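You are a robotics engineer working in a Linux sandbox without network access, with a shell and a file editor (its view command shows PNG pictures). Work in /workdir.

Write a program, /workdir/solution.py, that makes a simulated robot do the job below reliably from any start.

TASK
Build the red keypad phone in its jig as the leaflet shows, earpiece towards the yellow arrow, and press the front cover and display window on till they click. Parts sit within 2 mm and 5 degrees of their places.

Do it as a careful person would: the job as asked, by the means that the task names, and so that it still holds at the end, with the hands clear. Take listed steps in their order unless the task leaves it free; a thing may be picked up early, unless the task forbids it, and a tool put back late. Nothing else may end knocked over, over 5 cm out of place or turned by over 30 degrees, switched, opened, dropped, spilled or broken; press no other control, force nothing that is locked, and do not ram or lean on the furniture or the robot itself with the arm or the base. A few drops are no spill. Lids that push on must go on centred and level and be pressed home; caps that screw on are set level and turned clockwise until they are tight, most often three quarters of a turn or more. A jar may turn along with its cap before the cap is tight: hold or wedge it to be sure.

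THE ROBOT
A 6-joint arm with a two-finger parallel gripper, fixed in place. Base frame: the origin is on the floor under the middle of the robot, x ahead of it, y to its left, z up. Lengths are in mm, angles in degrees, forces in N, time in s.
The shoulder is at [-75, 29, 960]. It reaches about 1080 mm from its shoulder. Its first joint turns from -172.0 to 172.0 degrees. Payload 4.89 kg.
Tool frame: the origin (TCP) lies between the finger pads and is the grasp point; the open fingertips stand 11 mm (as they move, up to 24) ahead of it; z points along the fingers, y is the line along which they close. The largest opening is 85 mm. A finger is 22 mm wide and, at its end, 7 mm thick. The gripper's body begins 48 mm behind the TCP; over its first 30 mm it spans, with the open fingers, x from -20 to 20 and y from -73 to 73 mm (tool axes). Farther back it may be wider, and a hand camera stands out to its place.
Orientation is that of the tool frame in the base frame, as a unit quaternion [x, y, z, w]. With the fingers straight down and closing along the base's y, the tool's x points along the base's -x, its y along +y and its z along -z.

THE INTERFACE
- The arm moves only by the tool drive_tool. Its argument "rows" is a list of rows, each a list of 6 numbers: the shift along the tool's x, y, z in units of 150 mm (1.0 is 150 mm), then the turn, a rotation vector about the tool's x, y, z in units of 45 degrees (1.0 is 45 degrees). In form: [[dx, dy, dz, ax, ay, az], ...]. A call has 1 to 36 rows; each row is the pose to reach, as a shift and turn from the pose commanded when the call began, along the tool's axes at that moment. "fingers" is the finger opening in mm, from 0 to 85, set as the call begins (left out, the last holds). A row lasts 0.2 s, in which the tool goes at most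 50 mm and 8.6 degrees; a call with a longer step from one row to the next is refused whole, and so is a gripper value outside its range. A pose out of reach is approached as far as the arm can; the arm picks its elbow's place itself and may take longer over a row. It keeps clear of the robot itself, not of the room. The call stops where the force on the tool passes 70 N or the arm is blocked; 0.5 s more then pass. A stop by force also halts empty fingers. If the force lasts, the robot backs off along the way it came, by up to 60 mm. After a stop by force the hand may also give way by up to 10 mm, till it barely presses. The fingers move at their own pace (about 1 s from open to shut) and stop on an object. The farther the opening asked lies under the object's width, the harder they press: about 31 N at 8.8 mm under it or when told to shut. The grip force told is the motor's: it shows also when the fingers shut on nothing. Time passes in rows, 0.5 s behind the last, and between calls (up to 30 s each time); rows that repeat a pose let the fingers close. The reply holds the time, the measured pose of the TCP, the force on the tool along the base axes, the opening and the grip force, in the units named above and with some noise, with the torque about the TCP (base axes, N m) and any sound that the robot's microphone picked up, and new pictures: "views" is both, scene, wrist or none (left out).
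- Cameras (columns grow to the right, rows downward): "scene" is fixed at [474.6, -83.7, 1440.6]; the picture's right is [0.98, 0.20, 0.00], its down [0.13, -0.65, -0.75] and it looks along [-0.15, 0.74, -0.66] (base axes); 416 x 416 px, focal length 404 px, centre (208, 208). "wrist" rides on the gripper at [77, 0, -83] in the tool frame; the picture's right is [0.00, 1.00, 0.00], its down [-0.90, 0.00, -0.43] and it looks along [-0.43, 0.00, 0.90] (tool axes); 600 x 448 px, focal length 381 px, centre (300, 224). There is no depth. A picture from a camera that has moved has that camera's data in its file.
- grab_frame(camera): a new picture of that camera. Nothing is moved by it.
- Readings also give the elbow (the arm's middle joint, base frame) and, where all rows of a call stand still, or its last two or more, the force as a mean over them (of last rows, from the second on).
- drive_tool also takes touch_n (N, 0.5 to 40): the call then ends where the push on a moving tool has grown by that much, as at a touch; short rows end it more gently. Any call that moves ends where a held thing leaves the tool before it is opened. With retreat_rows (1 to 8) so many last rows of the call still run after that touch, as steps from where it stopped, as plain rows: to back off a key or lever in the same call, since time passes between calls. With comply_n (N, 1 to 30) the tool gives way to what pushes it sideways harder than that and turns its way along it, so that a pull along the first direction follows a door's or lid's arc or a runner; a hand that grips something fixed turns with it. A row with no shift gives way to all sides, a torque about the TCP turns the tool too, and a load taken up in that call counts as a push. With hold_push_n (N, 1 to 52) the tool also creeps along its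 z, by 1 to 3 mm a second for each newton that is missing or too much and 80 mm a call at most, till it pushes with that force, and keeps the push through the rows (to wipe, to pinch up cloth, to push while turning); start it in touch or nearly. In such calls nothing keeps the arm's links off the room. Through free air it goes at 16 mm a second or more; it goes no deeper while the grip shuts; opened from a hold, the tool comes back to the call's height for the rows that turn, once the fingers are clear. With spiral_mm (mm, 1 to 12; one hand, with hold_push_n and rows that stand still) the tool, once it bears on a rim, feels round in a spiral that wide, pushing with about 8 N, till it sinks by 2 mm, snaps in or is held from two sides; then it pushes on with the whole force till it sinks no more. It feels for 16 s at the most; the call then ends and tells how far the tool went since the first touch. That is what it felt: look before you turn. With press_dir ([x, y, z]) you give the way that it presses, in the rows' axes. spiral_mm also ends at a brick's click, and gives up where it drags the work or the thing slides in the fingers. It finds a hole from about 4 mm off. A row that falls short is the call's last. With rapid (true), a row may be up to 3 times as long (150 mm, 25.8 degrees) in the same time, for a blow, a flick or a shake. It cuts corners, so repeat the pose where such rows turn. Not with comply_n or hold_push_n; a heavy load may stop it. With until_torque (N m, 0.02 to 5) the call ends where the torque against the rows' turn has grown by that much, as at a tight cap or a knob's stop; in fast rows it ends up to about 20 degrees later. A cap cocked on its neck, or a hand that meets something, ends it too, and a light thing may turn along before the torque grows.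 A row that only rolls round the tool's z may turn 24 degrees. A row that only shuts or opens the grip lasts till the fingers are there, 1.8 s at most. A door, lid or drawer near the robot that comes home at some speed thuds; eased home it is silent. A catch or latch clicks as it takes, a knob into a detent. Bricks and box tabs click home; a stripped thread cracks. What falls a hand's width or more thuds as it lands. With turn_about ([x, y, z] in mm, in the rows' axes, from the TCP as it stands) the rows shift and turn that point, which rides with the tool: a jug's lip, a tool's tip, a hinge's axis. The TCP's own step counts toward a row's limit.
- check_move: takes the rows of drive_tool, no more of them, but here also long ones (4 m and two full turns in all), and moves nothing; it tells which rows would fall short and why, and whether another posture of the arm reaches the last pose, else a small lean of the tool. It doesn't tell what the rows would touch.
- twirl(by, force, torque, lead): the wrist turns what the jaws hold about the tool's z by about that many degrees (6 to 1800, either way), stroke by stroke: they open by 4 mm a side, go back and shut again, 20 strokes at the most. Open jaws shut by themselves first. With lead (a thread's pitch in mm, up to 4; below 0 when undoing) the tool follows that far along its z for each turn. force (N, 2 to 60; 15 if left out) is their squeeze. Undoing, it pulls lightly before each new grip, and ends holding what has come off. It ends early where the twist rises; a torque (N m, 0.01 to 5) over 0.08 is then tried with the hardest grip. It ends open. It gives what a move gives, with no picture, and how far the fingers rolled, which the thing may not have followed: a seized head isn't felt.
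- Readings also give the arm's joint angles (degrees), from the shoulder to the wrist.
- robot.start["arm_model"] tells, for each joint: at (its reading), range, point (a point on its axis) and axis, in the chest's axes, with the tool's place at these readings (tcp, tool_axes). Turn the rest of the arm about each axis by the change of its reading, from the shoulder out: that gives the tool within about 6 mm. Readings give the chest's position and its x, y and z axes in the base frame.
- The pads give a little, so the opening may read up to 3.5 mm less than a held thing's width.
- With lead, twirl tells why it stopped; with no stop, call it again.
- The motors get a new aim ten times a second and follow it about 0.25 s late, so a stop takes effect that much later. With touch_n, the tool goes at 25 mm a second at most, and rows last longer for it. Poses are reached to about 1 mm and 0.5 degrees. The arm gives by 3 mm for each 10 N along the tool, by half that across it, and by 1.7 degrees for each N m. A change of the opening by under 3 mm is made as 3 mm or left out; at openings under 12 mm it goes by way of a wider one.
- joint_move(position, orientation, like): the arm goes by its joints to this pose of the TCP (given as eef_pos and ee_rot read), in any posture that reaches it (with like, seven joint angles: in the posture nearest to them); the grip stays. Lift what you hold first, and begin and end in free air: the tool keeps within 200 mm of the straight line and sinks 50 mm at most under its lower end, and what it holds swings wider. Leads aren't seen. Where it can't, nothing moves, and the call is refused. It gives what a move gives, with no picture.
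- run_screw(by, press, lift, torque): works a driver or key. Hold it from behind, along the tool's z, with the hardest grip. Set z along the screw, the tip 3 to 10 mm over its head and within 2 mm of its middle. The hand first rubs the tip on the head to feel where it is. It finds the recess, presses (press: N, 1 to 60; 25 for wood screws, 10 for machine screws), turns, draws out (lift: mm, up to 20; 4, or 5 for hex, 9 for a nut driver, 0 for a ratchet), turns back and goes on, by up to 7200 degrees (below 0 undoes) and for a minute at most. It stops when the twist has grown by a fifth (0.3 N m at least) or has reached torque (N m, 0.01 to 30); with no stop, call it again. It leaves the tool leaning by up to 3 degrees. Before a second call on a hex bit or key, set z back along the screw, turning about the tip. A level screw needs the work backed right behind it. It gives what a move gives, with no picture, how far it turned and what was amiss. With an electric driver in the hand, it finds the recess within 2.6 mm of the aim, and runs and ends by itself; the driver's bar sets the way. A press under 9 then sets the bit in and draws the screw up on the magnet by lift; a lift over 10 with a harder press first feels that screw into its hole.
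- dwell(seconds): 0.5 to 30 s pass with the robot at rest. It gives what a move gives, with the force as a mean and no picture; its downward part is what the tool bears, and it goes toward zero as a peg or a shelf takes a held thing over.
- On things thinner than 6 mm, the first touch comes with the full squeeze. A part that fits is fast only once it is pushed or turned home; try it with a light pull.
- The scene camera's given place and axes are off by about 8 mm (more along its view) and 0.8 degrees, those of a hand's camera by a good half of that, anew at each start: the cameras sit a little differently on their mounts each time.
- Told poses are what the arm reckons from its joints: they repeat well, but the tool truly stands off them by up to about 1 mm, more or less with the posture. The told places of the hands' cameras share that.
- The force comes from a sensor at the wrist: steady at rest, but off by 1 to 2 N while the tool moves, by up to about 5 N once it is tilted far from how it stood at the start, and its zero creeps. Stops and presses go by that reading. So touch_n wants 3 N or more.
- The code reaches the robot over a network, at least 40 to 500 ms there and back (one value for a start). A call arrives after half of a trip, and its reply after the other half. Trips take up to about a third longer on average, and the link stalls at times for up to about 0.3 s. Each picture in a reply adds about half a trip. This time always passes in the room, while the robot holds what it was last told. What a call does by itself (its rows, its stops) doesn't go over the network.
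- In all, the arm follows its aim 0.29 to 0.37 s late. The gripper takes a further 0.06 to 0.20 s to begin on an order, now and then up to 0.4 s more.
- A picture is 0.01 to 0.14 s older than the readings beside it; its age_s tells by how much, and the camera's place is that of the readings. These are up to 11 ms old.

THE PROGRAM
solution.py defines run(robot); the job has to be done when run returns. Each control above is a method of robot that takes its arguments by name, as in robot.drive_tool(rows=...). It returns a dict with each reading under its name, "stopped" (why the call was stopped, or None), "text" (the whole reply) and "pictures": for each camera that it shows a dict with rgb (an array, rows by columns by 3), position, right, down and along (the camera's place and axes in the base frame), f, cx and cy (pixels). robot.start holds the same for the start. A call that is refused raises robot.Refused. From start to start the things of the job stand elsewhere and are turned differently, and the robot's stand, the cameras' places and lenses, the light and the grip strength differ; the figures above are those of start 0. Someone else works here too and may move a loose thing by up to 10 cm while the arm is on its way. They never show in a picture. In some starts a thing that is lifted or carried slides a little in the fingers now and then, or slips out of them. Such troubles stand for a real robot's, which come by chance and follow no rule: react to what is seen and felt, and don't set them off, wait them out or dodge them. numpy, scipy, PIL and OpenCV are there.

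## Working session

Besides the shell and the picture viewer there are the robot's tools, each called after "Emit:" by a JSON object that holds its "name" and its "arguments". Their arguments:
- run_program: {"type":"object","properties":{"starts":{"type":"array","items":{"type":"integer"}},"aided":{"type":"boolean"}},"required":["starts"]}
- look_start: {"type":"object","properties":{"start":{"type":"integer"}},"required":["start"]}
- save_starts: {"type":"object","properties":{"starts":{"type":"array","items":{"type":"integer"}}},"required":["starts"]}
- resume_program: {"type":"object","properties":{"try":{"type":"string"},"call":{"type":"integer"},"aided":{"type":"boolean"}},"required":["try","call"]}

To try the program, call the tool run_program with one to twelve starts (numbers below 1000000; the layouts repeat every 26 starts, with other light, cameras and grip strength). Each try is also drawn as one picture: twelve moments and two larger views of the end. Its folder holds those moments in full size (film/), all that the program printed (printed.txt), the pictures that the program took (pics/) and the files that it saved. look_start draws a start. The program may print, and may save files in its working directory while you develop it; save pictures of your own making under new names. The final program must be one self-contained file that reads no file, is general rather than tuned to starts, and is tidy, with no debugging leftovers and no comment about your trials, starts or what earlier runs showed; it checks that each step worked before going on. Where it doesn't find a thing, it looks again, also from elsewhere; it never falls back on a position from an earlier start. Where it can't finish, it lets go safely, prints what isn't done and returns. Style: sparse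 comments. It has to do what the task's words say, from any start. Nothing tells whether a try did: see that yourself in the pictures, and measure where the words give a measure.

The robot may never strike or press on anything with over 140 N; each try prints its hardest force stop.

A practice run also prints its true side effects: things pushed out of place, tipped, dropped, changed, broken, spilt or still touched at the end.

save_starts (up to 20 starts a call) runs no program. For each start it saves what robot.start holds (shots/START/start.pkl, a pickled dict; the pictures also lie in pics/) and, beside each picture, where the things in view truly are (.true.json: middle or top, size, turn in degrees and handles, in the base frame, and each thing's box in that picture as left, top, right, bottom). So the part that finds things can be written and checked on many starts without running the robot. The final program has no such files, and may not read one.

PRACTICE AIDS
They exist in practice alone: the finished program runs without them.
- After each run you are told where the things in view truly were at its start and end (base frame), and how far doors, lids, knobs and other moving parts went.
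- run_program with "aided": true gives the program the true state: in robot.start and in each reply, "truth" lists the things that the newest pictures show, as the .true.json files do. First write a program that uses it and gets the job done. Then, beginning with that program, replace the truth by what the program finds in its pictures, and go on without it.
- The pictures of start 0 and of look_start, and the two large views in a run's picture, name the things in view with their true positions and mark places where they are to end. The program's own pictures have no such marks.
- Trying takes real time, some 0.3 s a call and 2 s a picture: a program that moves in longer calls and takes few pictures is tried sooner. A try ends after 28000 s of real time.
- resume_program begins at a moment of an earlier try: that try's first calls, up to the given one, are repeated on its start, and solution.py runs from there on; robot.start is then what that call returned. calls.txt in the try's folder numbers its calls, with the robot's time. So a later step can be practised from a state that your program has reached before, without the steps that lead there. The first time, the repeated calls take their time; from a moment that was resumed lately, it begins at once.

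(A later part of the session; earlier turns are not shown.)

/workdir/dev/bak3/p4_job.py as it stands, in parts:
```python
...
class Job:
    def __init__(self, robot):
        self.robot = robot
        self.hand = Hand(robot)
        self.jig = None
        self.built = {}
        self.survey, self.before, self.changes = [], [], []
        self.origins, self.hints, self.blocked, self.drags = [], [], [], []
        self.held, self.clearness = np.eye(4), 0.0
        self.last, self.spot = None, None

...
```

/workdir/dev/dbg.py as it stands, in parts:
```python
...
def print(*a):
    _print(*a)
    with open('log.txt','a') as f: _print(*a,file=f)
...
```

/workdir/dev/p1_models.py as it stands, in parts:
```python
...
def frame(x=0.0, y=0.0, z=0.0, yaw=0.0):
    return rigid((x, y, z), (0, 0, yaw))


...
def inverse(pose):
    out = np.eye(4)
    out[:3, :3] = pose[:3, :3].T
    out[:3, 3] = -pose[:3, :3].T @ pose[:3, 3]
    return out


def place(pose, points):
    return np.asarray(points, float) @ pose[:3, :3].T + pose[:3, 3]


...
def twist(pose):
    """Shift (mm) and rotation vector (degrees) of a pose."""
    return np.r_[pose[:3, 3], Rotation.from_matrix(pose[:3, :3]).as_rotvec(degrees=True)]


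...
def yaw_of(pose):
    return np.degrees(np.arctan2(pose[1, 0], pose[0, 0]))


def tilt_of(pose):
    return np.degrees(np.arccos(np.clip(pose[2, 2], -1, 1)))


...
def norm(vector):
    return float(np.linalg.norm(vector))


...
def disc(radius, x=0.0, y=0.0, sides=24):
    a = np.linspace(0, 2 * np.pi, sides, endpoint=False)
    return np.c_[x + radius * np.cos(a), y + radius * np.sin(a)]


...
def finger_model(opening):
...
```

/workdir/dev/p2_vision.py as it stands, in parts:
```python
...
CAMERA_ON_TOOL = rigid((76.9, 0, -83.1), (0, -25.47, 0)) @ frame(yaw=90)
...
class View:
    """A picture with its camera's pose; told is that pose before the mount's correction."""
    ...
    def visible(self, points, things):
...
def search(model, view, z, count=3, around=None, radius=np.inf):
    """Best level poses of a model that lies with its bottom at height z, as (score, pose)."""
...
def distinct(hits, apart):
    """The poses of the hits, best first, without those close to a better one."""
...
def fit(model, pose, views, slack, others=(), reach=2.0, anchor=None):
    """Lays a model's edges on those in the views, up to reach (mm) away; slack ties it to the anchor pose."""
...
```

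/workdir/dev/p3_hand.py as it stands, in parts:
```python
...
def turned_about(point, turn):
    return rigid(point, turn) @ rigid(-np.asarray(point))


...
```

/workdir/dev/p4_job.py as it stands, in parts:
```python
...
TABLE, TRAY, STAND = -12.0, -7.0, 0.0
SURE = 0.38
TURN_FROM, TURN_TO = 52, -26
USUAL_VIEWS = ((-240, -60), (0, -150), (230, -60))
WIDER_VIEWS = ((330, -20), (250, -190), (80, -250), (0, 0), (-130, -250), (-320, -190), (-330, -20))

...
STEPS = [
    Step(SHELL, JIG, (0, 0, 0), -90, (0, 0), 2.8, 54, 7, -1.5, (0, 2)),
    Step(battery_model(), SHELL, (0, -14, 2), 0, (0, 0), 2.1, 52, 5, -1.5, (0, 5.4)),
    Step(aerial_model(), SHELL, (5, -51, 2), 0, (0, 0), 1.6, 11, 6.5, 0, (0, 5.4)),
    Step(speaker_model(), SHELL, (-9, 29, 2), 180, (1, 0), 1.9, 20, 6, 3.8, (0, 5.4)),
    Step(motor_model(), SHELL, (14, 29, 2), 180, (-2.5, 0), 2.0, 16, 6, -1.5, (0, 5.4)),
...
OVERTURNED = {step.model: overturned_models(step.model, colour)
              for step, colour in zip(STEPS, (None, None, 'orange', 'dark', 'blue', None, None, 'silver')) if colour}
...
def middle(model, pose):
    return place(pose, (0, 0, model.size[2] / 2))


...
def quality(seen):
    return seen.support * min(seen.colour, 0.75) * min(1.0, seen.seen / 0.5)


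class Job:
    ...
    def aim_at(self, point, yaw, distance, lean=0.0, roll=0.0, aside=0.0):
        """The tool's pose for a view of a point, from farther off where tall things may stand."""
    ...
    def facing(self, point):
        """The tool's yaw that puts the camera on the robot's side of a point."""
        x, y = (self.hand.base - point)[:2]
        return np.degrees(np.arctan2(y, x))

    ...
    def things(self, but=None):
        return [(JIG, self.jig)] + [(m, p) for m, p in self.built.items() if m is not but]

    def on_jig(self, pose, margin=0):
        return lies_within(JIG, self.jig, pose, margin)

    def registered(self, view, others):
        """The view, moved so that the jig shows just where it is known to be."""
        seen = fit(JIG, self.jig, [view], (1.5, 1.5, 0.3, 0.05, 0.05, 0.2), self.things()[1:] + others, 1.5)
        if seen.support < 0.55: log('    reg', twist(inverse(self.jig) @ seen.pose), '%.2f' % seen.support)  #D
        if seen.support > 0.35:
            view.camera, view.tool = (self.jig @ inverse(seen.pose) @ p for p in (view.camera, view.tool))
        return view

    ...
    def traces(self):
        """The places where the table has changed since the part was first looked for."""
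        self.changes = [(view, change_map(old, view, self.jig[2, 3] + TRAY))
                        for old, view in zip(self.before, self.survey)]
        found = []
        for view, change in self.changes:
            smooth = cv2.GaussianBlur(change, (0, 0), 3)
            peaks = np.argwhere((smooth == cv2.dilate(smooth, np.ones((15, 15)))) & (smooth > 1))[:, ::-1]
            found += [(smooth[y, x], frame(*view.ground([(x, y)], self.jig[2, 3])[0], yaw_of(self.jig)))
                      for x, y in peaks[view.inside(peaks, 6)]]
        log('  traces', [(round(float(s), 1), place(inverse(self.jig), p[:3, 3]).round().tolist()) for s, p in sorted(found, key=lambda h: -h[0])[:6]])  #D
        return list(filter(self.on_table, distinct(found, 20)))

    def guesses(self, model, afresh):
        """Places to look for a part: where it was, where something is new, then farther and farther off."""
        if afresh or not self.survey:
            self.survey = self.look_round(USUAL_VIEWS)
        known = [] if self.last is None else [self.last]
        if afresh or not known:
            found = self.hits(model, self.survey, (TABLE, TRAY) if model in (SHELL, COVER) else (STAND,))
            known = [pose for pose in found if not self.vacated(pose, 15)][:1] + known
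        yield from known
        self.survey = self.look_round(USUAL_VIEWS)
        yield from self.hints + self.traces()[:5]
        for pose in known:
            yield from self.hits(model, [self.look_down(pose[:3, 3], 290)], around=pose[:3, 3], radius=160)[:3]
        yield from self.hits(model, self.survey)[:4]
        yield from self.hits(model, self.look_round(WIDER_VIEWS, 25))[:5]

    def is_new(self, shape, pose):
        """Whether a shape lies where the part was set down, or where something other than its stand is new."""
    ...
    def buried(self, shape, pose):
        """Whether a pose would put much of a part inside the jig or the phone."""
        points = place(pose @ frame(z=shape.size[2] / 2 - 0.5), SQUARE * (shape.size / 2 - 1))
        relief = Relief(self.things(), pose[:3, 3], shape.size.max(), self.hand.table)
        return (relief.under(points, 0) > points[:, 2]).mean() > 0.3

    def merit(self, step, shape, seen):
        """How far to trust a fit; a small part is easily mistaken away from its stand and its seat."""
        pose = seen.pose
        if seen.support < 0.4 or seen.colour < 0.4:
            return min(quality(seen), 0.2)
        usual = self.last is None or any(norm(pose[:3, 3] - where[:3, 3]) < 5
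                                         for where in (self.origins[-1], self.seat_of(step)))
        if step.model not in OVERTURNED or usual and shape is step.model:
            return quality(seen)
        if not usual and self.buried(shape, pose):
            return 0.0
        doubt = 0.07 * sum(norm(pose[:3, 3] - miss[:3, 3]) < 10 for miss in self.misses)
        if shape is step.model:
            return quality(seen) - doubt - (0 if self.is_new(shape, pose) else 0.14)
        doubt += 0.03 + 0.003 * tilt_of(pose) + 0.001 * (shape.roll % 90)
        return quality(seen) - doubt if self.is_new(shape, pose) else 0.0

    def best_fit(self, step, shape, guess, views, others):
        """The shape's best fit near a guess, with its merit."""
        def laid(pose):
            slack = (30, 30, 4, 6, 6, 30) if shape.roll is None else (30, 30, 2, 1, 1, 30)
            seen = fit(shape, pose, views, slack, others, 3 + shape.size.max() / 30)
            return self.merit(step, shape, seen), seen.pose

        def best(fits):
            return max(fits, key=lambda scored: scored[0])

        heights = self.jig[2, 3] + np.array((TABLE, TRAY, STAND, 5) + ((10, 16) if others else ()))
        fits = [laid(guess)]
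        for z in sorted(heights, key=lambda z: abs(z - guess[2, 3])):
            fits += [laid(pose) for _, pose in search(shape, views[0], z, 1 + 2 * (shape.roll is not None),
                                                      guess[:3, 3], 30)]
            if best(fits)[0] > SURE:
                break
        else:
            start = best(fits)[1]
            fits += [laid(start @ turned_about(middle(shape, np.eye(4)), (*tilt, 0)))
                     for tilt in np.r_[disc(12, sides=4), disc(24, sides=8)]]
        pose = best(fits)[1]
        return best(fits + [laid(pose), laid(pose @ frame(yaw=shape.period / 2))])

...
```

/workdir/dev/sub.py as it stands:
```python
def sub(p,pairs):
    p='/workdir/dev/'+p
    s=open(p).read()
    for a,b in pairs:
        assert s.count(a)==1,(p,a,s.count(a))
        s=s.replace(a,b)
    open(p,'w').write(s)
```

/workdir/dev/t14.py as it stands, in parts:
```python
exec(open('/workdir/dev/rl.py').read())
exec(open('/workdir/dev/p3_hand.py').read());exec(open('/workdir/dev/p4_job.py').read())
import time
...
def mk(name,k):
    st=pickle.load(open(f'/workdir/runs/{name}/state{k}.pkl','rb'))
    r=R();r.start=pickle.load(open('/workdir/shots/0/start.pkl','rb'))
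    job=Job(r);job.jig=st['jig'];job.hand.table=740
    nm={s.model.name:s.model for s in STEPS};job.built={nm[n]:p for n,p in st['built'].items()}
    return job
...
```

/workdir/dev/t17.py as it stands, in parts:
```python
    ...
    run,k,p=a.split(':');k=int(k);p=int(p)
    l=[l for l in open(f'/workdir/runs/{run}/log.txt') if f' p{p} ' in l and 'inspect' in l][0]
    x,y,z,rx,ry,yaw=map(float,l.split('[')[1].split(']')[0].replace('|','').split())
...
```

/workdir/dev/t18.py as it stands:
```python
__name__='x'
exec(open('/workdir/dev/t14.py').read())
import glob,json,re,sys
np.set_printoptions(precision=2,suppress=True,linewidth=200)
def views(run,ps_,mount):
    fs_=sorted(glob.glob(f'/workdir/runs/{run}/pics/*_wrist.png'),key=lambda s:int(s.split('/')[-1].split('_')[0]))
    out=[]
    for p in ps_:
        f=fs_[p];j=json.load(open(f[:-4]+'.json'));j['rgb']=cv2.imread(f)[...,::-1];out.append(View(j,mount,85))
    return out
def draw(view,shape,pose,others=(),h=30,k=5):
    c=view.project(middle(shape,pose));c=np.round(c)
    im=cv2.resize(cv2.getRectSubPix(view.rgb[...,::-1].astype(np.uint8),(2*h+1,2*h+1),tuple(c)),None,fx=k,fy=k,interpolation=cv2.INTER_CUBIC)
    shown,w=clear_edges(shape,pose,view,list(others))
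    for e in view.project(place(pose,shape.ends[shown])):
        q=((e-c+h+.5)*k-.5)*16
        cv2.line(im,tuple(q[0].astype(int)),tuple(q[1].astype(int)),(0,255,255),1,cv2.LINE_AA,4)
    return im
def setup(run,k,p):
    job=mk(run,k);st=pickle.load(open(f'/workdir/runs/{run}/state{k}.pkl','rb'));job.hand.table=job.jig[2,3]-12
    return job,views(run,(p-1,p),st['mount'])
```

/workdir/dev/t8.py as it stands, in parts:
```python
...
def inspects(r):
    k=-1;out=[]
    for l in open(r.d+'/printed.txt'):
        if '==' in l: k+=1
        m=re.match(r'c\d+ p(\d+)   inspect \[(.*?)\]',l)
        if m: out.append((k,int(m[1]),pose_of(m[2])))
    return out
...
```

View /tmp/a.png

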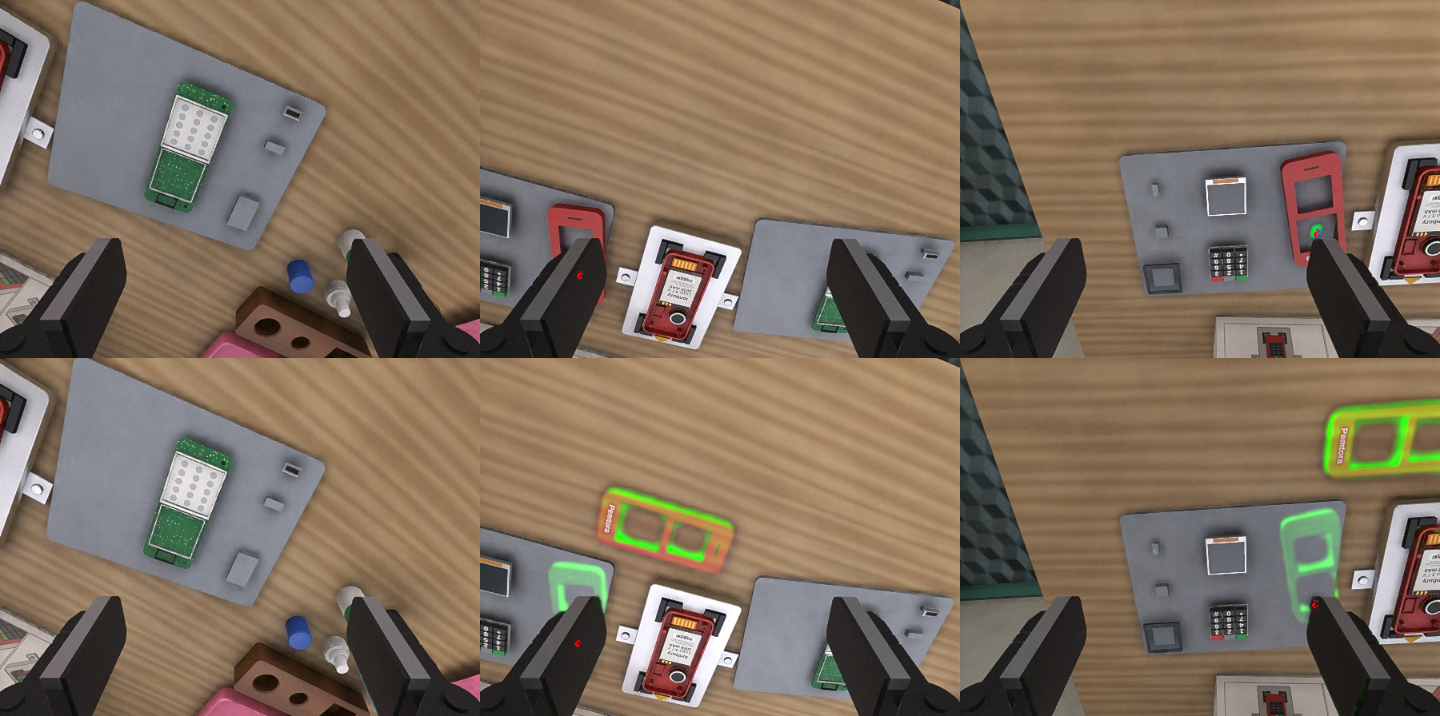

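```bash
cd /workdir && cat > /tmp/t.py <<'E'
exec(open('/workdir/dev/t18.py').read())
ims=[]
run='041_start38'
st=pickle.load(open(f'/workdir/runs/{run}/state4.pkl','rb'))
for p in (223,227,239):
    job,vs=setup(run,4,p)
    job.before=views(run,(210,211,212),st['mount']);job.survey=views(run,(219,220,221),st['mount']);job.traces();print()
    job.origins=[job.jig@frame(266,-46,0)];job.last=job.jig
    sh=OVERTURNED[STEPS[4].model][0]
    oth=job.things()
    vs=[job.registered(v,[]) for v in vs]
    hit=search(sh,vs[0],job.jig[2,3]-12,1,place(job.jig,(63,12,0)),30)[0]
    res=[]
    for tilt in np.r_[[(0,0)],disc(12,sides=4),disc(24,sides=8)]:
        f=fit(sh,hit[1]@turned_about(middle(sh,np.eye(4)),(*tilt,0)),vs,(30,30,4,8,8,30),oth,3.5)
        res.append(f)
    res.sort(key=lambda f:-f.support)
    for f in res[:3]: print(p,twist(inverse(job.jig)@f.pose),np.array(f[1:4]),job.merit(STEPS[4],sh,f),job.buried(sh,f.pose),job.is_new(sh,f.pose))
    ims+=[draw(v,sh,res[0].pose,oth) for v in vs]
cv2.imwrite('/tmp/a.png',np.vstack([np.hstack(ims[0::2]),np.hstack(ims[1::2])]))
E
python /tmp/t.py; sed -n '/== aerial/,/== shaker/p' runs/041_start38/log.txt | grep -E "inspect|DROP|traces|before|miss|==|grasp" | cut -c1-200
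```

```text
  traces [(4.0, [64.0, 6.0, -0.0]), (2.4, [265.0, -42.0, 0.0]), (1.1, [1.0, -36.0, 0.0]), (1.1, [22.0, -60.0, 0.0]), (1.0, [10.0, -55.0, 0.0]), (1.0, [41.0, 149.0, -0.0])] 
223 [ 68.28  15.45  -9.67 -17.31   9.44  54.5 ] [0.63 0.98 0.96] 0.0 False False
223 [ 68.25  15.47  -9.67 -16.75   9.6   54.43] [0.63 0.98 0.96] 0.0 False False
223 [ 68.29  15.47  -9.68 -17.01   9.22  54.42] [0.63 0.98 0.96] 0.0 False False
  traces [(4.0, [64.0, 6.0, -0.0]), (2.4, [265.0, -42.0, 0.0]), (1.1, [1.0, -36.0, 0.0]), (1.1, [22.0, -60.0, 0.0]), (1.0, [10.0, -55.0, 0.0]), (1.0, [41.0, 149.0, -0.0])] 
227 [ 68.35  15.39  -9.68 -17.49   9.06  54.22] [0.62 0.98 0.96] 0.0 False False
227 [ 68.35  15.38  -9.68 -17.6    9.24  54.26] [0.62 0.98 0.96] 0.0 False False
227 [ 68.37  15.37  -9.69 -17.89   8.98  54.23] [0.62 0.98 0.96] 0.0 False False
  traces [(4.0, [64.0, 6.0, -0.0]), (2.4, [265.0, -42.0, 0.0]), (1.1, [1.0, -36.0, 0.0]), (1.1, [22.0, -60.0, 0.0]), (1.0, [10.0, -55.0, 0.0]), (1.0, [41.0, 149.0, -0.0])] 
239 [ 68.17  15.41  -9.22 -15.69   9.22  53.3 ] [0.65 0.97 0.94] 0.0 False False
239 [ 68.21  15.34  -9.19 -16.62   9.23  53.53] [0.65 0.97 0.94] 0.0 False False
239 [ 68.25  15.46  -9.26 -15.82   8.01  52.85] [0.65 0.97 0.94] 0.0 False False
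c100 p36 == aerial block
c110 p41   inspect [ 148.85  855.23  751.69 |  0.13  0.21  151.17] q0.44 [-259.35 -141.16    0.22] None [0.44]
c110 p41   grasp [  0.   0. -26.] yaw 0.00 11 0 True 11 3.80 5.01
c112 p42   before [ 0.21  0.1  -0.    0.    0.02 -0.19] s0.69 c0.64 v1.00
c117 p43   DROP [-37.17 -64.26  22.16   3.27   9.65  -4.13]
c125 p45   inspect [ 340.16  769.62  749.49 |  4.64 -1.58  161.34] q0.20 [-63.76 -65.84  -2.13] None [0.2]
c131 p48   traces [(5.7, [-262.0, -142.0, 0.0]), (5.4, [-266.0, -141.0, 0.0]), (4.7, [-59.0, -62.0, 0.0]), (4.6, [-64.0, -71.0, 0.0]), (4.5, [-68.0, -72.0, 0.0]), (4.3, [-56.0, -60.0, 0.0])]
c135 p50   inspect [ 118.21  868.67  735.95 | 11.62 -0.14 -118.57] q0.06 [-290.47 -153.46  -15.49] 45 [0.04 0.05 0.05 0.06 0.04]
c139 p52   inspect [ 345.43  771.44  741.98 |  0.83  0.16  160.39] q0.30 [-61.33 -60.84  -9.65] 90 [0.2  0.29 0.3  0.29 0.24]
c139 p52   grasp [ -7.02   0.02 -30.84] yaw 0.00 5.40 20 False 11 5.00 3.89
c143 p54   before [ 0.21  0.29  0.    0.    0.01 -0.04] s0.29 c0.35 v0.83
c149 p56   inspect [ 338.59  767.08  752.89 |  0.46  0.20  168.62] q0.28 [-63.06 -68.74   1.28] 90 [0.2  0.21 0.28 0.2  0.2 ]
c149 p56   grasp [  0.     0.01 -27.46] yaw 90.00 25.80 0 False 11 5.00 4.05
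c154 p58   before [-2.53  1.54  0.    0.   -0.02 -2.02] s0.27 c0.10 v0.87
c167 p63   inspect [ 348.19  765.82  739.45 |  1.28 -0.51  160.63] q0.25 [-55.41 -62.86 -12.18] 90 [0.2  0.21 0.25 0.2  0.2 ]
c171 p65   inspect [ 344.54  769.65  742.95 | 10.42 -1.09  161.29] q0.24 [-60.69 -62.73  -8.68] 90 [0.23 0.23 0.24 0.2  0.2 ]
c177 p68   traces [(5.5, [-262.0, -142.0, 0.0]), (5.3, [-266.0, -141.0, 0.0]), (4.6, [-64.0, -68.0, 0.0]), (4.0, [-55.0, -60.0, 0.0]), (4.0, [-67.0, -72.0, 0.0]), (1.6, [26.0, -58.0, 0.0])]
c181 p70   inspect [ 119.42  871.01  735.82 | 11.81  0.76 -119.41] q0.06 [-291.28 -150.95  -15.63] 45 [0.04 0.05 0.05 0.06 0.04]
c185 p72   inspect [ 339.19  763.67  743.34 | -0.39  0.53  168.24] q0.27 [-60.23 -70.74  -8.27] 0 [0.2  0.22 0.24 0.2  0.27]
c185 p72   grasp [  9.99   0.   -37.22] yaw -0.00 5.20 -24 False 11 5.00 3.72
c189 p74   before [-1.49 -2.76  0.   -0.02  0.    0.26] s0.18 c0.01 v0.86
c196 p76   inspect [ 347.28  769.39  744.88 | -0.51 -0.96  161.41] q0.24 [-58.58 -60.96  -6.75] 0 [0.2  0.24 0.2  0.2  0.2 ]
c202 p79   traces [(5.6, [-262.0, -142.0, 0.0]), (5.3, [-266.0, -140.0, 0.0]), (4.6, [-64.0, -70.0, 0.0]), (4.2, [-55.0, -60.0, 0.0]), (4.1, [-68.0, -72.0, 0.0]), (2.2, [95.0, 36.0, -0.0])]
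c206 p81   inspect [ 118.83  867.24  738.28 | 11.38  0.18 -119.10] q0.06 [-289.03 -154.02  -13.16] 45 [0.04 0.04 0.04 0.06 0.04]
c210 p83   inspect [ 345.11  772.02  741.43 |  0.07  0.15  161.28] q0.22 [-61.97 -60.66 -10.21] 90 [0.2  0.21 0.22 0.2  0.2 ]
c214 p85   inspect [ 485.61  715.61  738.84 | -0.72 -12.41 -127.20] q0.06 [ 77.09  -0.78 -12.92] 45 [0.03 0.05 0.05 0.06 0.04]
c218 p87   inspect [ 488.72  825.74  746.27 | -3.36 11.54  127.10] q0.20 [ 1.17 79.08 -5.71] 0 [0.15 0.2  0.1  0.19 0.16]
c222 p89   inspect [ 442.99  697.09  755.16 | 22.95 -0.22   44.74] q0.06 [ 60.17 -44.03   3.51] 0 [0.03 0.06 0.05 0.06 0.05]
c228 p92   inspect [ 346.16  771.22  740.01 |  0.79  0.18  159.86] q0.21 [-60.67 -60.48 -11.63] 0 [0.2  0.21 0.2  0.2  0.2 ]
c232 p94   inspect [ 347.46  770.03  742.40 |  4.18 -24.20  -28.94] q0.20 [-58.91 -60.4   -9.23] 0 [0.2  0.2  0.2  0.2  0.18]
c250 p103   inspect [ 346.49  771.77  738.30 | -0.71  0.46  160.18] q0.24 [-60.82 -59.87 -13.34] 45 [0.2  0.22 0.23 0.24 0.2 ]
c254 p105   inspect [ 511.67  685.93  744.79 |  0.25  0.07  -42.70] q0.46 [116.51  -3.22  -6.95] None [0.46]
c254 p105   grasp [  0.    0.  -23.5] yaw -90.00 54.00 0 False 11 5.00 4.05
c258 p107   before [ 0.22  0.    0.04  0.15  0.04 -0.04] s0.64 c0.76 v1.00
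c271 p110   inspect [ 494.44  719.08  740.84 | 10.77  0.00 -132.79] q0.06 [ 80.85   7.92 -10.94] 45 [0.04 0.05 0.05 0.06 0.04]
c277 p113   traces [(7.7, [33.0, -124.0, 0.0]), (7.6, [99.0, -9.0, 0.0]), (7.4, [102.0, 35.0, -0.0]), (7.2, [92.0, -149.0, 0.0]), (7.2, [133.0, -10.0, 0.0]), (7.1, [92.0, -130.0, 0.0])]
c281 p115   inspect [ 497.21  719.05  743.79 | 10.84 -0.19 -132.75] q0.07 [82.82  9.88 -7.99] 45 [0.04 0.05 0.05 0.07 0.04]
c285 p117   inspect [ 468.08  673.06  758.45 | 10.71 -0.10 -132.49] q0.07 [ 94.9  -43.17   6.81] 45 [0.05 0.04 0.05 0.07 0.04]
c289 p119   inspect [ 384.62  644.94  745.32 | -12.14  0.11  134.48] q0.05 [  56.01 -122.22   -6.13] 90 [0.03 0.05 0.05 0.05 0.04]
c293 p121   inspect [ 485.73  710.76  747.34 | 17.05 -14.18   38.10] q0.05 [80.61 -4.1  -4.41] 90 [0.04 0.05 0.05 0.04 0.05]
c297 p123   inspect [ 502.91  726.57  742.86 | 11.34 20.17 -145.25] q0.06 [81.51 19.21 -8.95] 45 [0.04 0.05 0.05 0.06 0.04]
c301 p125   inspect [ 397.32  607.73  732.68 | -21.87  0.47   44.89] q0.08 [  91.36 -139.48  -18.72] 90 [0.04 0.06 0.08 0.07 0.05]
c305 p127   inspect [ 487.29  705.48  749.23 | -7.83 22.79 -153.05] q0.05 [85.45 -6.72 -2.51] 45 [0.03 0.03 0.04 0.05 0.03]
c311 p130   inspect [ 335.80  775.10  745.93 | -0.14  0.23  150.13] q0.21 [-70.72 -65.08  -5.7 ] 90 [0.2  0.2  0.21 0.2  0.2 ]
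c329 p139   inspect [ 346.80  770.51  739.51 | -18.33 15.39  155.02] q0.23 [-59.71 -60.54 -12.13] 90 [0.2  0.22 0.23 0.2  0.21]
c333 p141   inspect [ 495.51  712.27  751.64 |  1.12 -0.10 -133.80] q0.05 [86.43  3.91 -0.13] 45 [0.04 0.05 0.05 0.05 0.04]
c339 p144   traces [(7.5, [33.0, -125.0, 0.0]), (7.4, [134.0, -8.0, 0.0]), (7.2, [100.0, -9.0, 0.0]), (7.1, [123.0, -67.0, 0.0]), (7.0, [98.0, -67.0, 0.0]), (6.9, [92.0, -130.0, 0.0])]
c343 p146   inspect [ 491.51  707.43  752.37 | -0.50 -12.57 -124.29] q0.06 [87.04 -2.34  0.61] 45 [0.04 0.05 0.05 0.06 0.04]
c347 p148   inspect [ 466.33  691.01  738.56 | 11.04 -0.12 -132.84] q0.06 [ 80.94 -31.8  -13.12] 45 [0.04 0.04 0.05 0.06 0.04]
c351 p150   inspect [ 335.18  628.00  747.78 |  0.12  0.05  134.63] q0.06 [  33.17 -169.22   -3.56] 90 [0.04 0.05 0.06 0.05 0.05]
c355 p152   inspect [ 490.39  704.84  752.06 | -1.17 11.81 -142.30] q0.05 [88.09 -4.96  0.32] 45 [0.03 0.04 0.05 0.05 0.04]
c359 p154   inspect [ 486.92  700.32  753.50 | 13.35 -20.54 -121.04] q0.06 [ 88.85 -10.6    1.77] 45 [0.04 0.05 0.05 0.06 0.05]
c363 p156   inspect [ 446.97  625.34  740.86 | -0.12 -0.27  137.04] q0.05 [113.87 -91.83 -10.66] 90 [0.03 0.05 0.05 0.05 0.05]
c367 p158   inspect [ 418.57  682.14  745.30 | 23.83  0.20   44.29] q0.06 [ 53.56 -71.92  -6.28] 0 [0.03 0.06 0.05 0.05 0.04]
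c373 p161   inspect [ 344.95  769.35  745.75 |  0.52 25.95  150.08] q0.36 [-60.19 -62.64  -5.88] 90 [0.29 0.25 0.36 0.25 0.19]
c373 p161   grasp [  0.     0.   -27.25] yaw 0.00 5.40 0 False 11 5.00 4.05
c377 p163   before [-0.04 -0.04 -0.   -0.02 -0.05  0.03] s0.54 c0.65 v0.90
c391 p166   inspect [ 262.09  602.11  740.03 |  0.13  0.14    4.46] q0.47 [   0.01 -239.33  -11.13] 90 [0.19 0.24 0.47 0.23 0.19]
c391 p166   grasp [ -0.    12.02 -23.85] yaw 90.00 25.80 52 True 11 5.00 4.75
c393 p167   before [-0.09  0.16  0.    0.05 -0.01  0.51] s0.71 c0.69 v0.87
c406 p170   inspect [ 263.27  604.53  740.05 | -1.55  0.05    2.47] q0.49 [  -0.88 -236.78  -11.13] None [0.49]
c406 p170   grasp [  0.   0. -26.] yaw 0.00 11 0 True 11 3.80 5.01
c409 p171   before [-0.02 -0.04 -0.   -0.01  0.01 -0.05] s0.62 c0.65 v1.00
c426 p177   inspect [ 399.41  732.10  753.62 |  3.18  0.20  -45.26] q0.41 [  4.62 -50.26   1.97] None [0.41]
c429 p177 == loudspeaker
c439 p182   inspect [ 620.36  586.11  751.06 | -0.64 -0.46    0.00] q0.54 [263.93   3.52  -0.67] None [0.54]
c439 p182   grasp [  1.     0.   -26.08] yaw 180.00 20 0 True 11 3.40 4.90
c441 p183   before [-0.27 -0.27  0.01  0.   -0.09  0.  ] s0.74 c0.68 v1.00
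c447 p184   DROP [13.88 27.49 21.93 19.67 13.17  6.23]
c455 p186   inspect [ 460.45  780.31  756.68 | -0.02 -0.07    0.00] q0.42 [13.46 27.02  4.84] None [0.42]
c455 p186   grasp [ -2.5   -0.   -26.79] yaw 0.00 20.00 0 False 6 2.80 2.94
c459 p188   before [ 0.05  0.07  0.01  0.01  0.09 -0.  ] s0.72 c0.57 v1.00
c462 p188   missed 17.60 0.50
loudspeaker: the fingers missed it
c468 p190   inspect [ 459.44  777.73  756.64 |  0.18 -0.20    0.00] q0.36 [14.58 24.49  4.81] None [0.36]
c468 p190   grasp [  0.    -0.01 -27.27] yaw 120.00 20.00 0 False 11 2.40 1.97
c473 p192   before [-0.12  0.1   0.01 -0.06 -0.05  0.  ] s0.73 c0.92 v1.00
c476 p192   missed 17.60 1.20
loudspeaker: the fingers missed it
c489 p197   inspect [ 457.50  778.50  756.65 |  0.70 -0.66   -0.01] q0.29 [12.67 23.65  4.82] None [0.29]
c489 p197   grasp [ -4.42   2.52 -27.79] yaw 30.00 20.00 -8 False 3 2.60 1.60
c493 p199   before [-0.12 -0.05  0.01 -0.1   0.1   0.  ] s0.70 c0.72 v1.00
c506 p202   inspect [ 278.96  619.89  739.45 |  0.23  0.78    0.00] q0.57 [  -0.71 -214.83  -11.78] None [0.57]
c506 p202   grasp [  1.     0.   -26.08] yaw 180.00 20 0 True 11 3.40 4.90
c509 p203   before [-0.03 -0.24  0.01 -0.01 -0.07  0.  ] s0.76 c0.88 v1.00
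c526 p209   inspect [ 446.73  797.72  754.02 | -0.36 -0.05    0.00] q0.60 [-8.56 29.56  2.17] None [0.6]
c529 p209 == shaker motor
```

View /tmp/a.png

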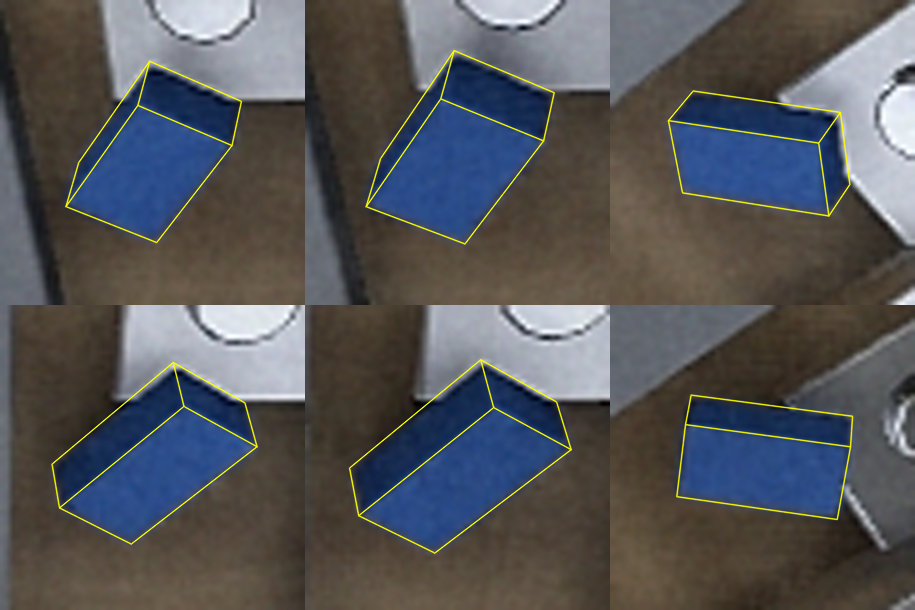

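```bash
cd /workdir && cat > /tmp/t.py <<'E'
exec(open('/workdir/dev/t18.py').read())
jobs=[];seen=set()
for f in sorted(glob.glob('/workdir/runs/*/state0.pkl')):
    j=mk(f.split('/')[-2],0);key=tuple((j.jig[:2,3]/20).round())
    if key not in seen: seen.add(key);j.hand.table=j.jig[2,3]-12;jobs.append(j)
print(len(jobs),[tuple(j.jig[:2,3].round()) for j in jobs])
X,Y=np.meshgrid(np.arange(-400,401,5),np.arange(-350,111,5))
def cover(job,places,dist=300):
    P=place(job.jig,np.c_[X.ravel(),Y.ravel(),np.full(X.size,-4)]);n=0
    for x,y in places:
        pt=place(job.jig,(x,y,TRAY));tool=job.aim_at(pt,job.facing(pt),dist)
        v=View.__new__(View);v.tool=tool;v.camera=tool@CAMERA_ON_TOOL;v.fingers=[finger_model(85)];v.rgb=np.zeros((448,600,3));v.f=381;v.centre=np.array([299.5,223.5])
        n=n+v.visible(P,[])
    return n.reshape(X.shape)
ims=[]
zone=(abs(X)<320)&(Y>-150)&(Y<90)
for places in [USUAL_VIEWS,((-240,-30),(0,-150),(0,10),(230,-30)),((-230,-20),(0,-170),(0,20),(220,-10)),((-220,-10),(0,-190),(0,30),(220,10))]:
    c=np.array([cover(j,places) for j in jobs])
    print(places,(c[:,zone]==0).mean(),(c[:,zone]==0).mean(1).max())
    im=((c>0).mean(0)*200+(c>1).mean(0)*55).astype(np.uint8)[::-1]
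    im=cv2.cvtColor(cv2.resize(im,None,fx=4,fy=4,interpolation=0),8)
    for r in ((-320,-150,320,90),(-50,-85,50,85)): cv2.rectangle(im,(int((r[0]+400)*.8),int((110-r[1])*.8)),(int((r[2]+400)*.8),int((110-r[3])*.8)),(0,0,255))
    ims.append(im)
cv2.imwrite('/tmp/a.png',np.vstack([np.hstack(ims[:2]),np.hstack(ims[2:])]))
E
python /tmp/t.py
```

```text
14 [(np.float64(466.0), np.float64(665.0)), (np.float64(538.0), np.float64(736.0)), (np.float64(431.0), np.float64(629.0)), (np.float64(396.0), np.float64(806.0)), (np.float64(432.0), np.float64(700.0)), (np.float64(508.0), np.float64(628.0)), (np.float64(502.0), np.float64(700.0)), (np.float64(467.0), np.float64(736.0)), (np.float64(326.0), np.float64(735.0)), (np.float64(431.0), np.float64(771.0)), (np.float64(502.0), np.float64(771.0)), (np.float64(536.0), np.float64(665.0)), (np.float64(396.0), np.float64(665.0)), (np.float64(361.0), np.float64(700.0))]
((-240, -60), (0, -150), (230, -60)) 0.021168896441136346 0.03350644999162339
((-240, -30), (0, -150), (0, 10), (230, -30)) 0.0001914654285235622 0.0010051934997487016
((-230, -20), (0, -170), (0, 20), (220, -10)) 1.1966589282722638e-05 0.00016753224995811694
((-220, -10), (0, -190), (0, 30), (220, 10)) 0.004930234784481727 0.00871167699782208
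```

View /tmp/a.png

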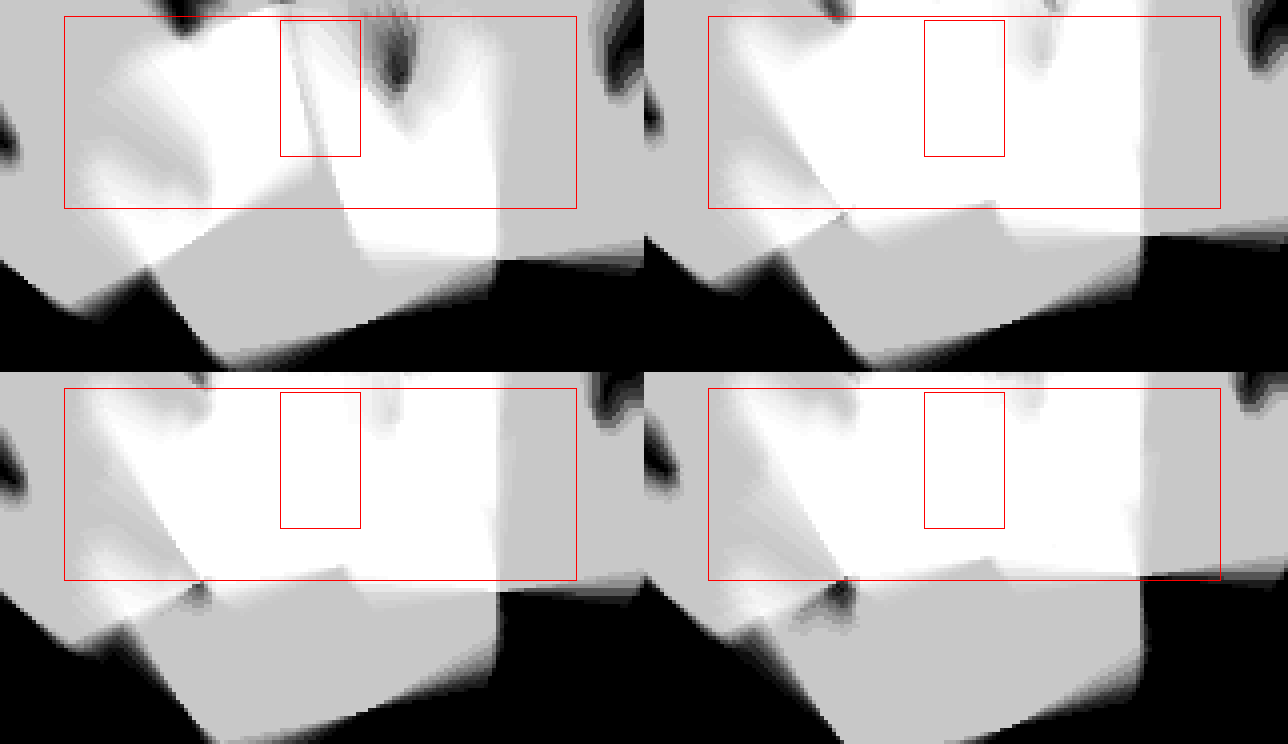

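```bash
cd /workdir && nproc && cat > /tmp/e.py <<'E'
exec(open('dev/sub.py').read())
sub('p4_job.py',[
("USUAL_VIEWS = ((-240, -60), (0, -150), (230, -60))","USUAL_VIEWS = ((-240, -60), (0, -150), (230, -60), (0, 20))"),
("(80, -250), (0, 0), (-130, -250)","(80, -250), (-130, -250)"),
("            return min(quality(seen), 0.2)\n","            return 0.6 * quality(seen)\n"),
("""        def laid(pose):
            slack = (30, 30, 4, 6, 6, 30) if shape.roll is None else (30, 30, 2, 1, 1, 30)
""","""        def laid(pose, loose=shape.roll is None):
            slack = (30, 30, 4, 6, 6, 30) if loose else (30, 30, 2, 1, 1, 30)
"""),
("(*tilt, 0)))\n","(*tilt, 0)), True)\n"),
("""        yield from known
        self.survey""","""        self.changes = []
        yield from known
        self.survey"""),
("""        return list(filter(self.on_table, distinct(found, 20)))
""","""        found = list(filter(self.on_table, distinct(found, 20)))
        return sorted(found, key=lambda pose: self.last is None or norm((pose - self.last)[:2, 3]) > 18)
"""),
])
E
python /tmp/e.py; cat > dev/t19.py <<'E'
exec(open('/workdir/dev/t18.py').read())
def log(*a): pass
from multiprocessing import Pool
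cv2.setNumThreads(1)
def cases(run):
    k=-1
    for l in open(f'/workdir/runs/{run}/log.txt'):
        m=re.match(r'c\d+ p(\d+)',l)
        if not m: continue
        p=int(m[1])
        if ' == ' in l: k+=1;p0=p;tr=None;first=None
        if 'traces' in l: tr=p
        if 'spot' in l: tr=None
        if 'inspect' in l and STEPS[k].model in OVERTURNED:
            v=list(map(float,l.split('[')[1].split(']')[0].replace('|','').split()))
            q=float(re.search(r'q([\d.]+)',l)[1])
            if first is None: first=v
            elif tr and q>=0.2 and p-tr<=12: yield run,k,p,p0,tr,first,v,q,l.split(']')[2].split()[0]
def one(c):
    run,k,p,p0,tr,first,v,q,roll=c
    job,vs=setup(run,k,p);st=pickle.load(open(f'/workdir/runs/{run}/state{k}.pkl','rb'))
    n=4 if int(run[:3])>41 else 3
    job.before=views(run,range(p0+1,p0+n+1),st['mount']);job.survey=views(run,range(tr-n+1,tr+1),st['mount'])
    job.origins=[frame(*first[:3])];job.last=job.jig;job.traces()
    step=STEPS[k];guess=frame(v[0]+2,v[1]-2,job.jig[2,3],yaw_of(job.jig));others=[]
    if job.on_jig(guess,15): vs=[job.registered(x,[(step.model,guess)]) for x in vs];others=job.things()
    fits={step.model:job.best_fit(step,step.model,guess,vs,others)}
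    if fits[step.model][0]<SURE:
        for s in OVERTURNED[step.model]: fits[s]=job.best_fit(step,s,guess,vs,others)
    s=max(fits,key=lambda s:fits[s][0]);m,pose=fits[s]
    im=draw(vs[0],s,pose,others,30,3)
    cv2.putText(im,'%s:%d %.2f'%(run[:3]+run[9:],p,m),(2,12),0,.4,(255,255,255))
    return '%s k%d p%d old %.2f %s %s | new %.2f %s %s tilt %.0f'%(run,k,p,q,roll,place(inverse(job.jig),v[:3]).round(),m,s.roll,place(inverse(job.jig),pose[:3,3]).round(),tilt_of(pose)),im,m
C=[c for r in sys.argv[1:] for c in cases(r)]
print(len(C))
with Pool(int(os.cpu_count())) as P: R=P.map(one,C,1)
for r in R: print(r[0])
ims=[r[1] for r in R if r[2]>=.25]
while len(ims)%8: ims.append(ims[0]*0)
cv2.imwrite('/tmp/a.png',np.vstack([np.hstack(ims[i:i+8]) for i in range(0,len(ims),8)]))
E
sed -i 's/^import glob,json,re,sys/import glob,json,re,sys,os/' dev/t18.py; sed -i "s/^__name__='x'/_n=__name__;__name__='x'/; s/^import glob,json,re,sys,os/__name__=_n\nimport glob,json,re,sys,os/" dev/t18.py; time OMP_NUM_THREADS=1 OPENBLAS_NUM_THREADS=1 timeout 570 python dev/t19.py $(cd runs; ls -d 041_* 039_*)
```

```text
2
38
039_start30 k4 p95 old 0.36 90 [21. 23.  3.] | new 0.37 90 [22. 23.  3.] tilt 10
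039_start33 k2 p54 old 0.49 90 [-67. -53. -12.] | new 0.50 90 [-67. -53. -12.] tilt 1
039_start33 k4 p118 old 0.39 90 [22. 26.  3.] | new 0.39 90 [22. 27.  3.] tilt 10
039_start35 k4 p114 old 0.35 None [ 87.  -7. -13.] | new 0.35 None [ 87.  -7. -13.] tilt 3
039_start35 k7 p159 old 0.21 0 [-262. -101.  -10.] | new 0.21 0 [-261. -103.   -7.] tilt 25
039_start35 k7 p161 old 0.20 None [-23.  63.  11.] | new 0.18 90 [-8. 63.  8.] tilt 0
039_start35 k7 p163 old 0.20 0 [ 16. -44.  18.] | new 0.18 0 [-19. -42.  19.] tilt 19
039_start35 k7 p165 old 0.20 0 [-28. -33.  -0.] | new 0.23 None [-17.  -2.  15.] tilt 23
039_start35 k7 p167 old 0.20 None [215. -10.  -7.] | new 0.16 0 [229. -15. -11.] tilt 0
041_start36 k4 p90 old 0.45 0 [111.  10. -10.] | new 0.45 0 [112.  10. -11.] tilt 1
041_start36 k4 p92 old 0.49 None [115. -17.  -7.] | new 0.33 0 [110.   9.  -6.] tilt 21
041_start36 k4 p106 old 0.20 0 [106.  21.   1.] | new 0.18 90 [110.  23. -10.] tilt 29
041_start36 k4 p114 old 0.20 0 [105.  20.   3.] | new 0.18 0 [112.  27. -17.] tilt 8
041_start38 k2 p52 old 0.30 90 [-61. -61. -10.] | new 0.43 90 [-60. -63.  -5.] tilt 29
041_start38 k2 p72 old 0.27 0 [-60. -71.  -8.] | new 0.41 90 [-60. -63.  -5.] tilt 29
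041_start38 k2 p83 old 0.22 90 [-62. -61. -10.] | new 0.31 90 [-60. -64. -14.] tilt 0
041_start38 k2 p87 old 0.20 0 [ 1. 79. -6.] | new 0.13 0 [ 3. 80. -6.] tilt 13
041_start38 k4 p223 old 0.26 45 [ 63.   9. -12.] | new 0.20 90 [ 68.  13. -10.] tilt 29
041_start38 k4 p232 old 0.24 0 [ 61.   5. -16.] | new 0.24 0 [ 62.   7. -13.] tilt 0
041_start38 k4 p239 old 0.20 0 [ 63.  15. -12.] | new 0.18 45 [69. 20. -4.] tilt 28
041_start39 k4 p75 old 0.42 90 [ 58. -19. -10.] | new 0.42 90 [ 59. -19. -10.] tilt 14
041_start41 k2 p52 old 0.52 0 [-141. -114.   -7.] | new 0.52 0 [-141. -114.   -7.] tilt 1
041_start41 k4 p94 old 0.35 90 [52.  1. -9.] | new 0.36 90 [56.  5. -7.] tilt 20
041_start41 k4 p96 old 0.21 0 [ 60.  17. -15.] | new 0.23 0 [ 65.  16. -15.] tilt 28
041_start41 k4 p101 old 0.36 90 [ 58.  19. -15.] | new 0.39 90 [ 60.  18. -12.] tilt 0
041_start41 k4 p103 old 0.40 90 [ 64.  19. -10.] | new 0.38 90 [ 64.  20. -10.] tilt 14
041_start41 k7 p156 old 0.20 None [-280. -121.   -3.] | new 0.19 0 [-279. -142.  -14.] tilt 30
041_start41 k7 p158 old 0.43 0 [-18.  48.  12.] | new 0.43 0 [-19.  48.  11.] tilt 0
041_start42 k2 p55 old 0.46 90 [-75. -47.  -9.] | new 0.47 90 [-75. -47.  -9.] tilt 12
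041_start42 k3 p93 old 0.43 0 [ 61.  34. -11.] | new 0.49 0 [ 61.  34. -12.] tilt 1
041_start42 k4 p128 old 0.48 90 [33. 27. -0.] | new 0.48 90 [33. 27. -0.] tilt 1
041_start43 k7 p137 old 0.47 0 [-73.  28. -13.] | new 0.47 0 [-73.  28. -13.] tilt 1
041_start44 k2 p51 old 0.47 90 [-68. -37. -12.] | new 0.47 90 [-68. -37. -12.] tilt 1
041_start44 k4 p98 old 0.47 90 [40. 15. -1.] | new 0.47 90 [40. 15. -1.] tilt 1
041_start44 k7 p167 old 0.44 90 [-80.  29. -13.] | new 0.44 90 [-80.  29. -13.] tilt 0
041_start45 k2 p63 old 0.47 90 [-18. -42.   6.] | new 0.47 90 [-18. -42.   6.] tilt 1
041_start45 k7 p165 old 0.58 None [ -25. -144.  -12.] | new 0.58 None [ -25. -145.  -12.] tilt 3
041_start45 k7 p172 old 0.60 None [ 2. 52. 10.] | new 0.60 None [ 2. 52. 10.] tilt 1
real	2m42.146s
user	5m4.495s
sys	0m1.117s
```

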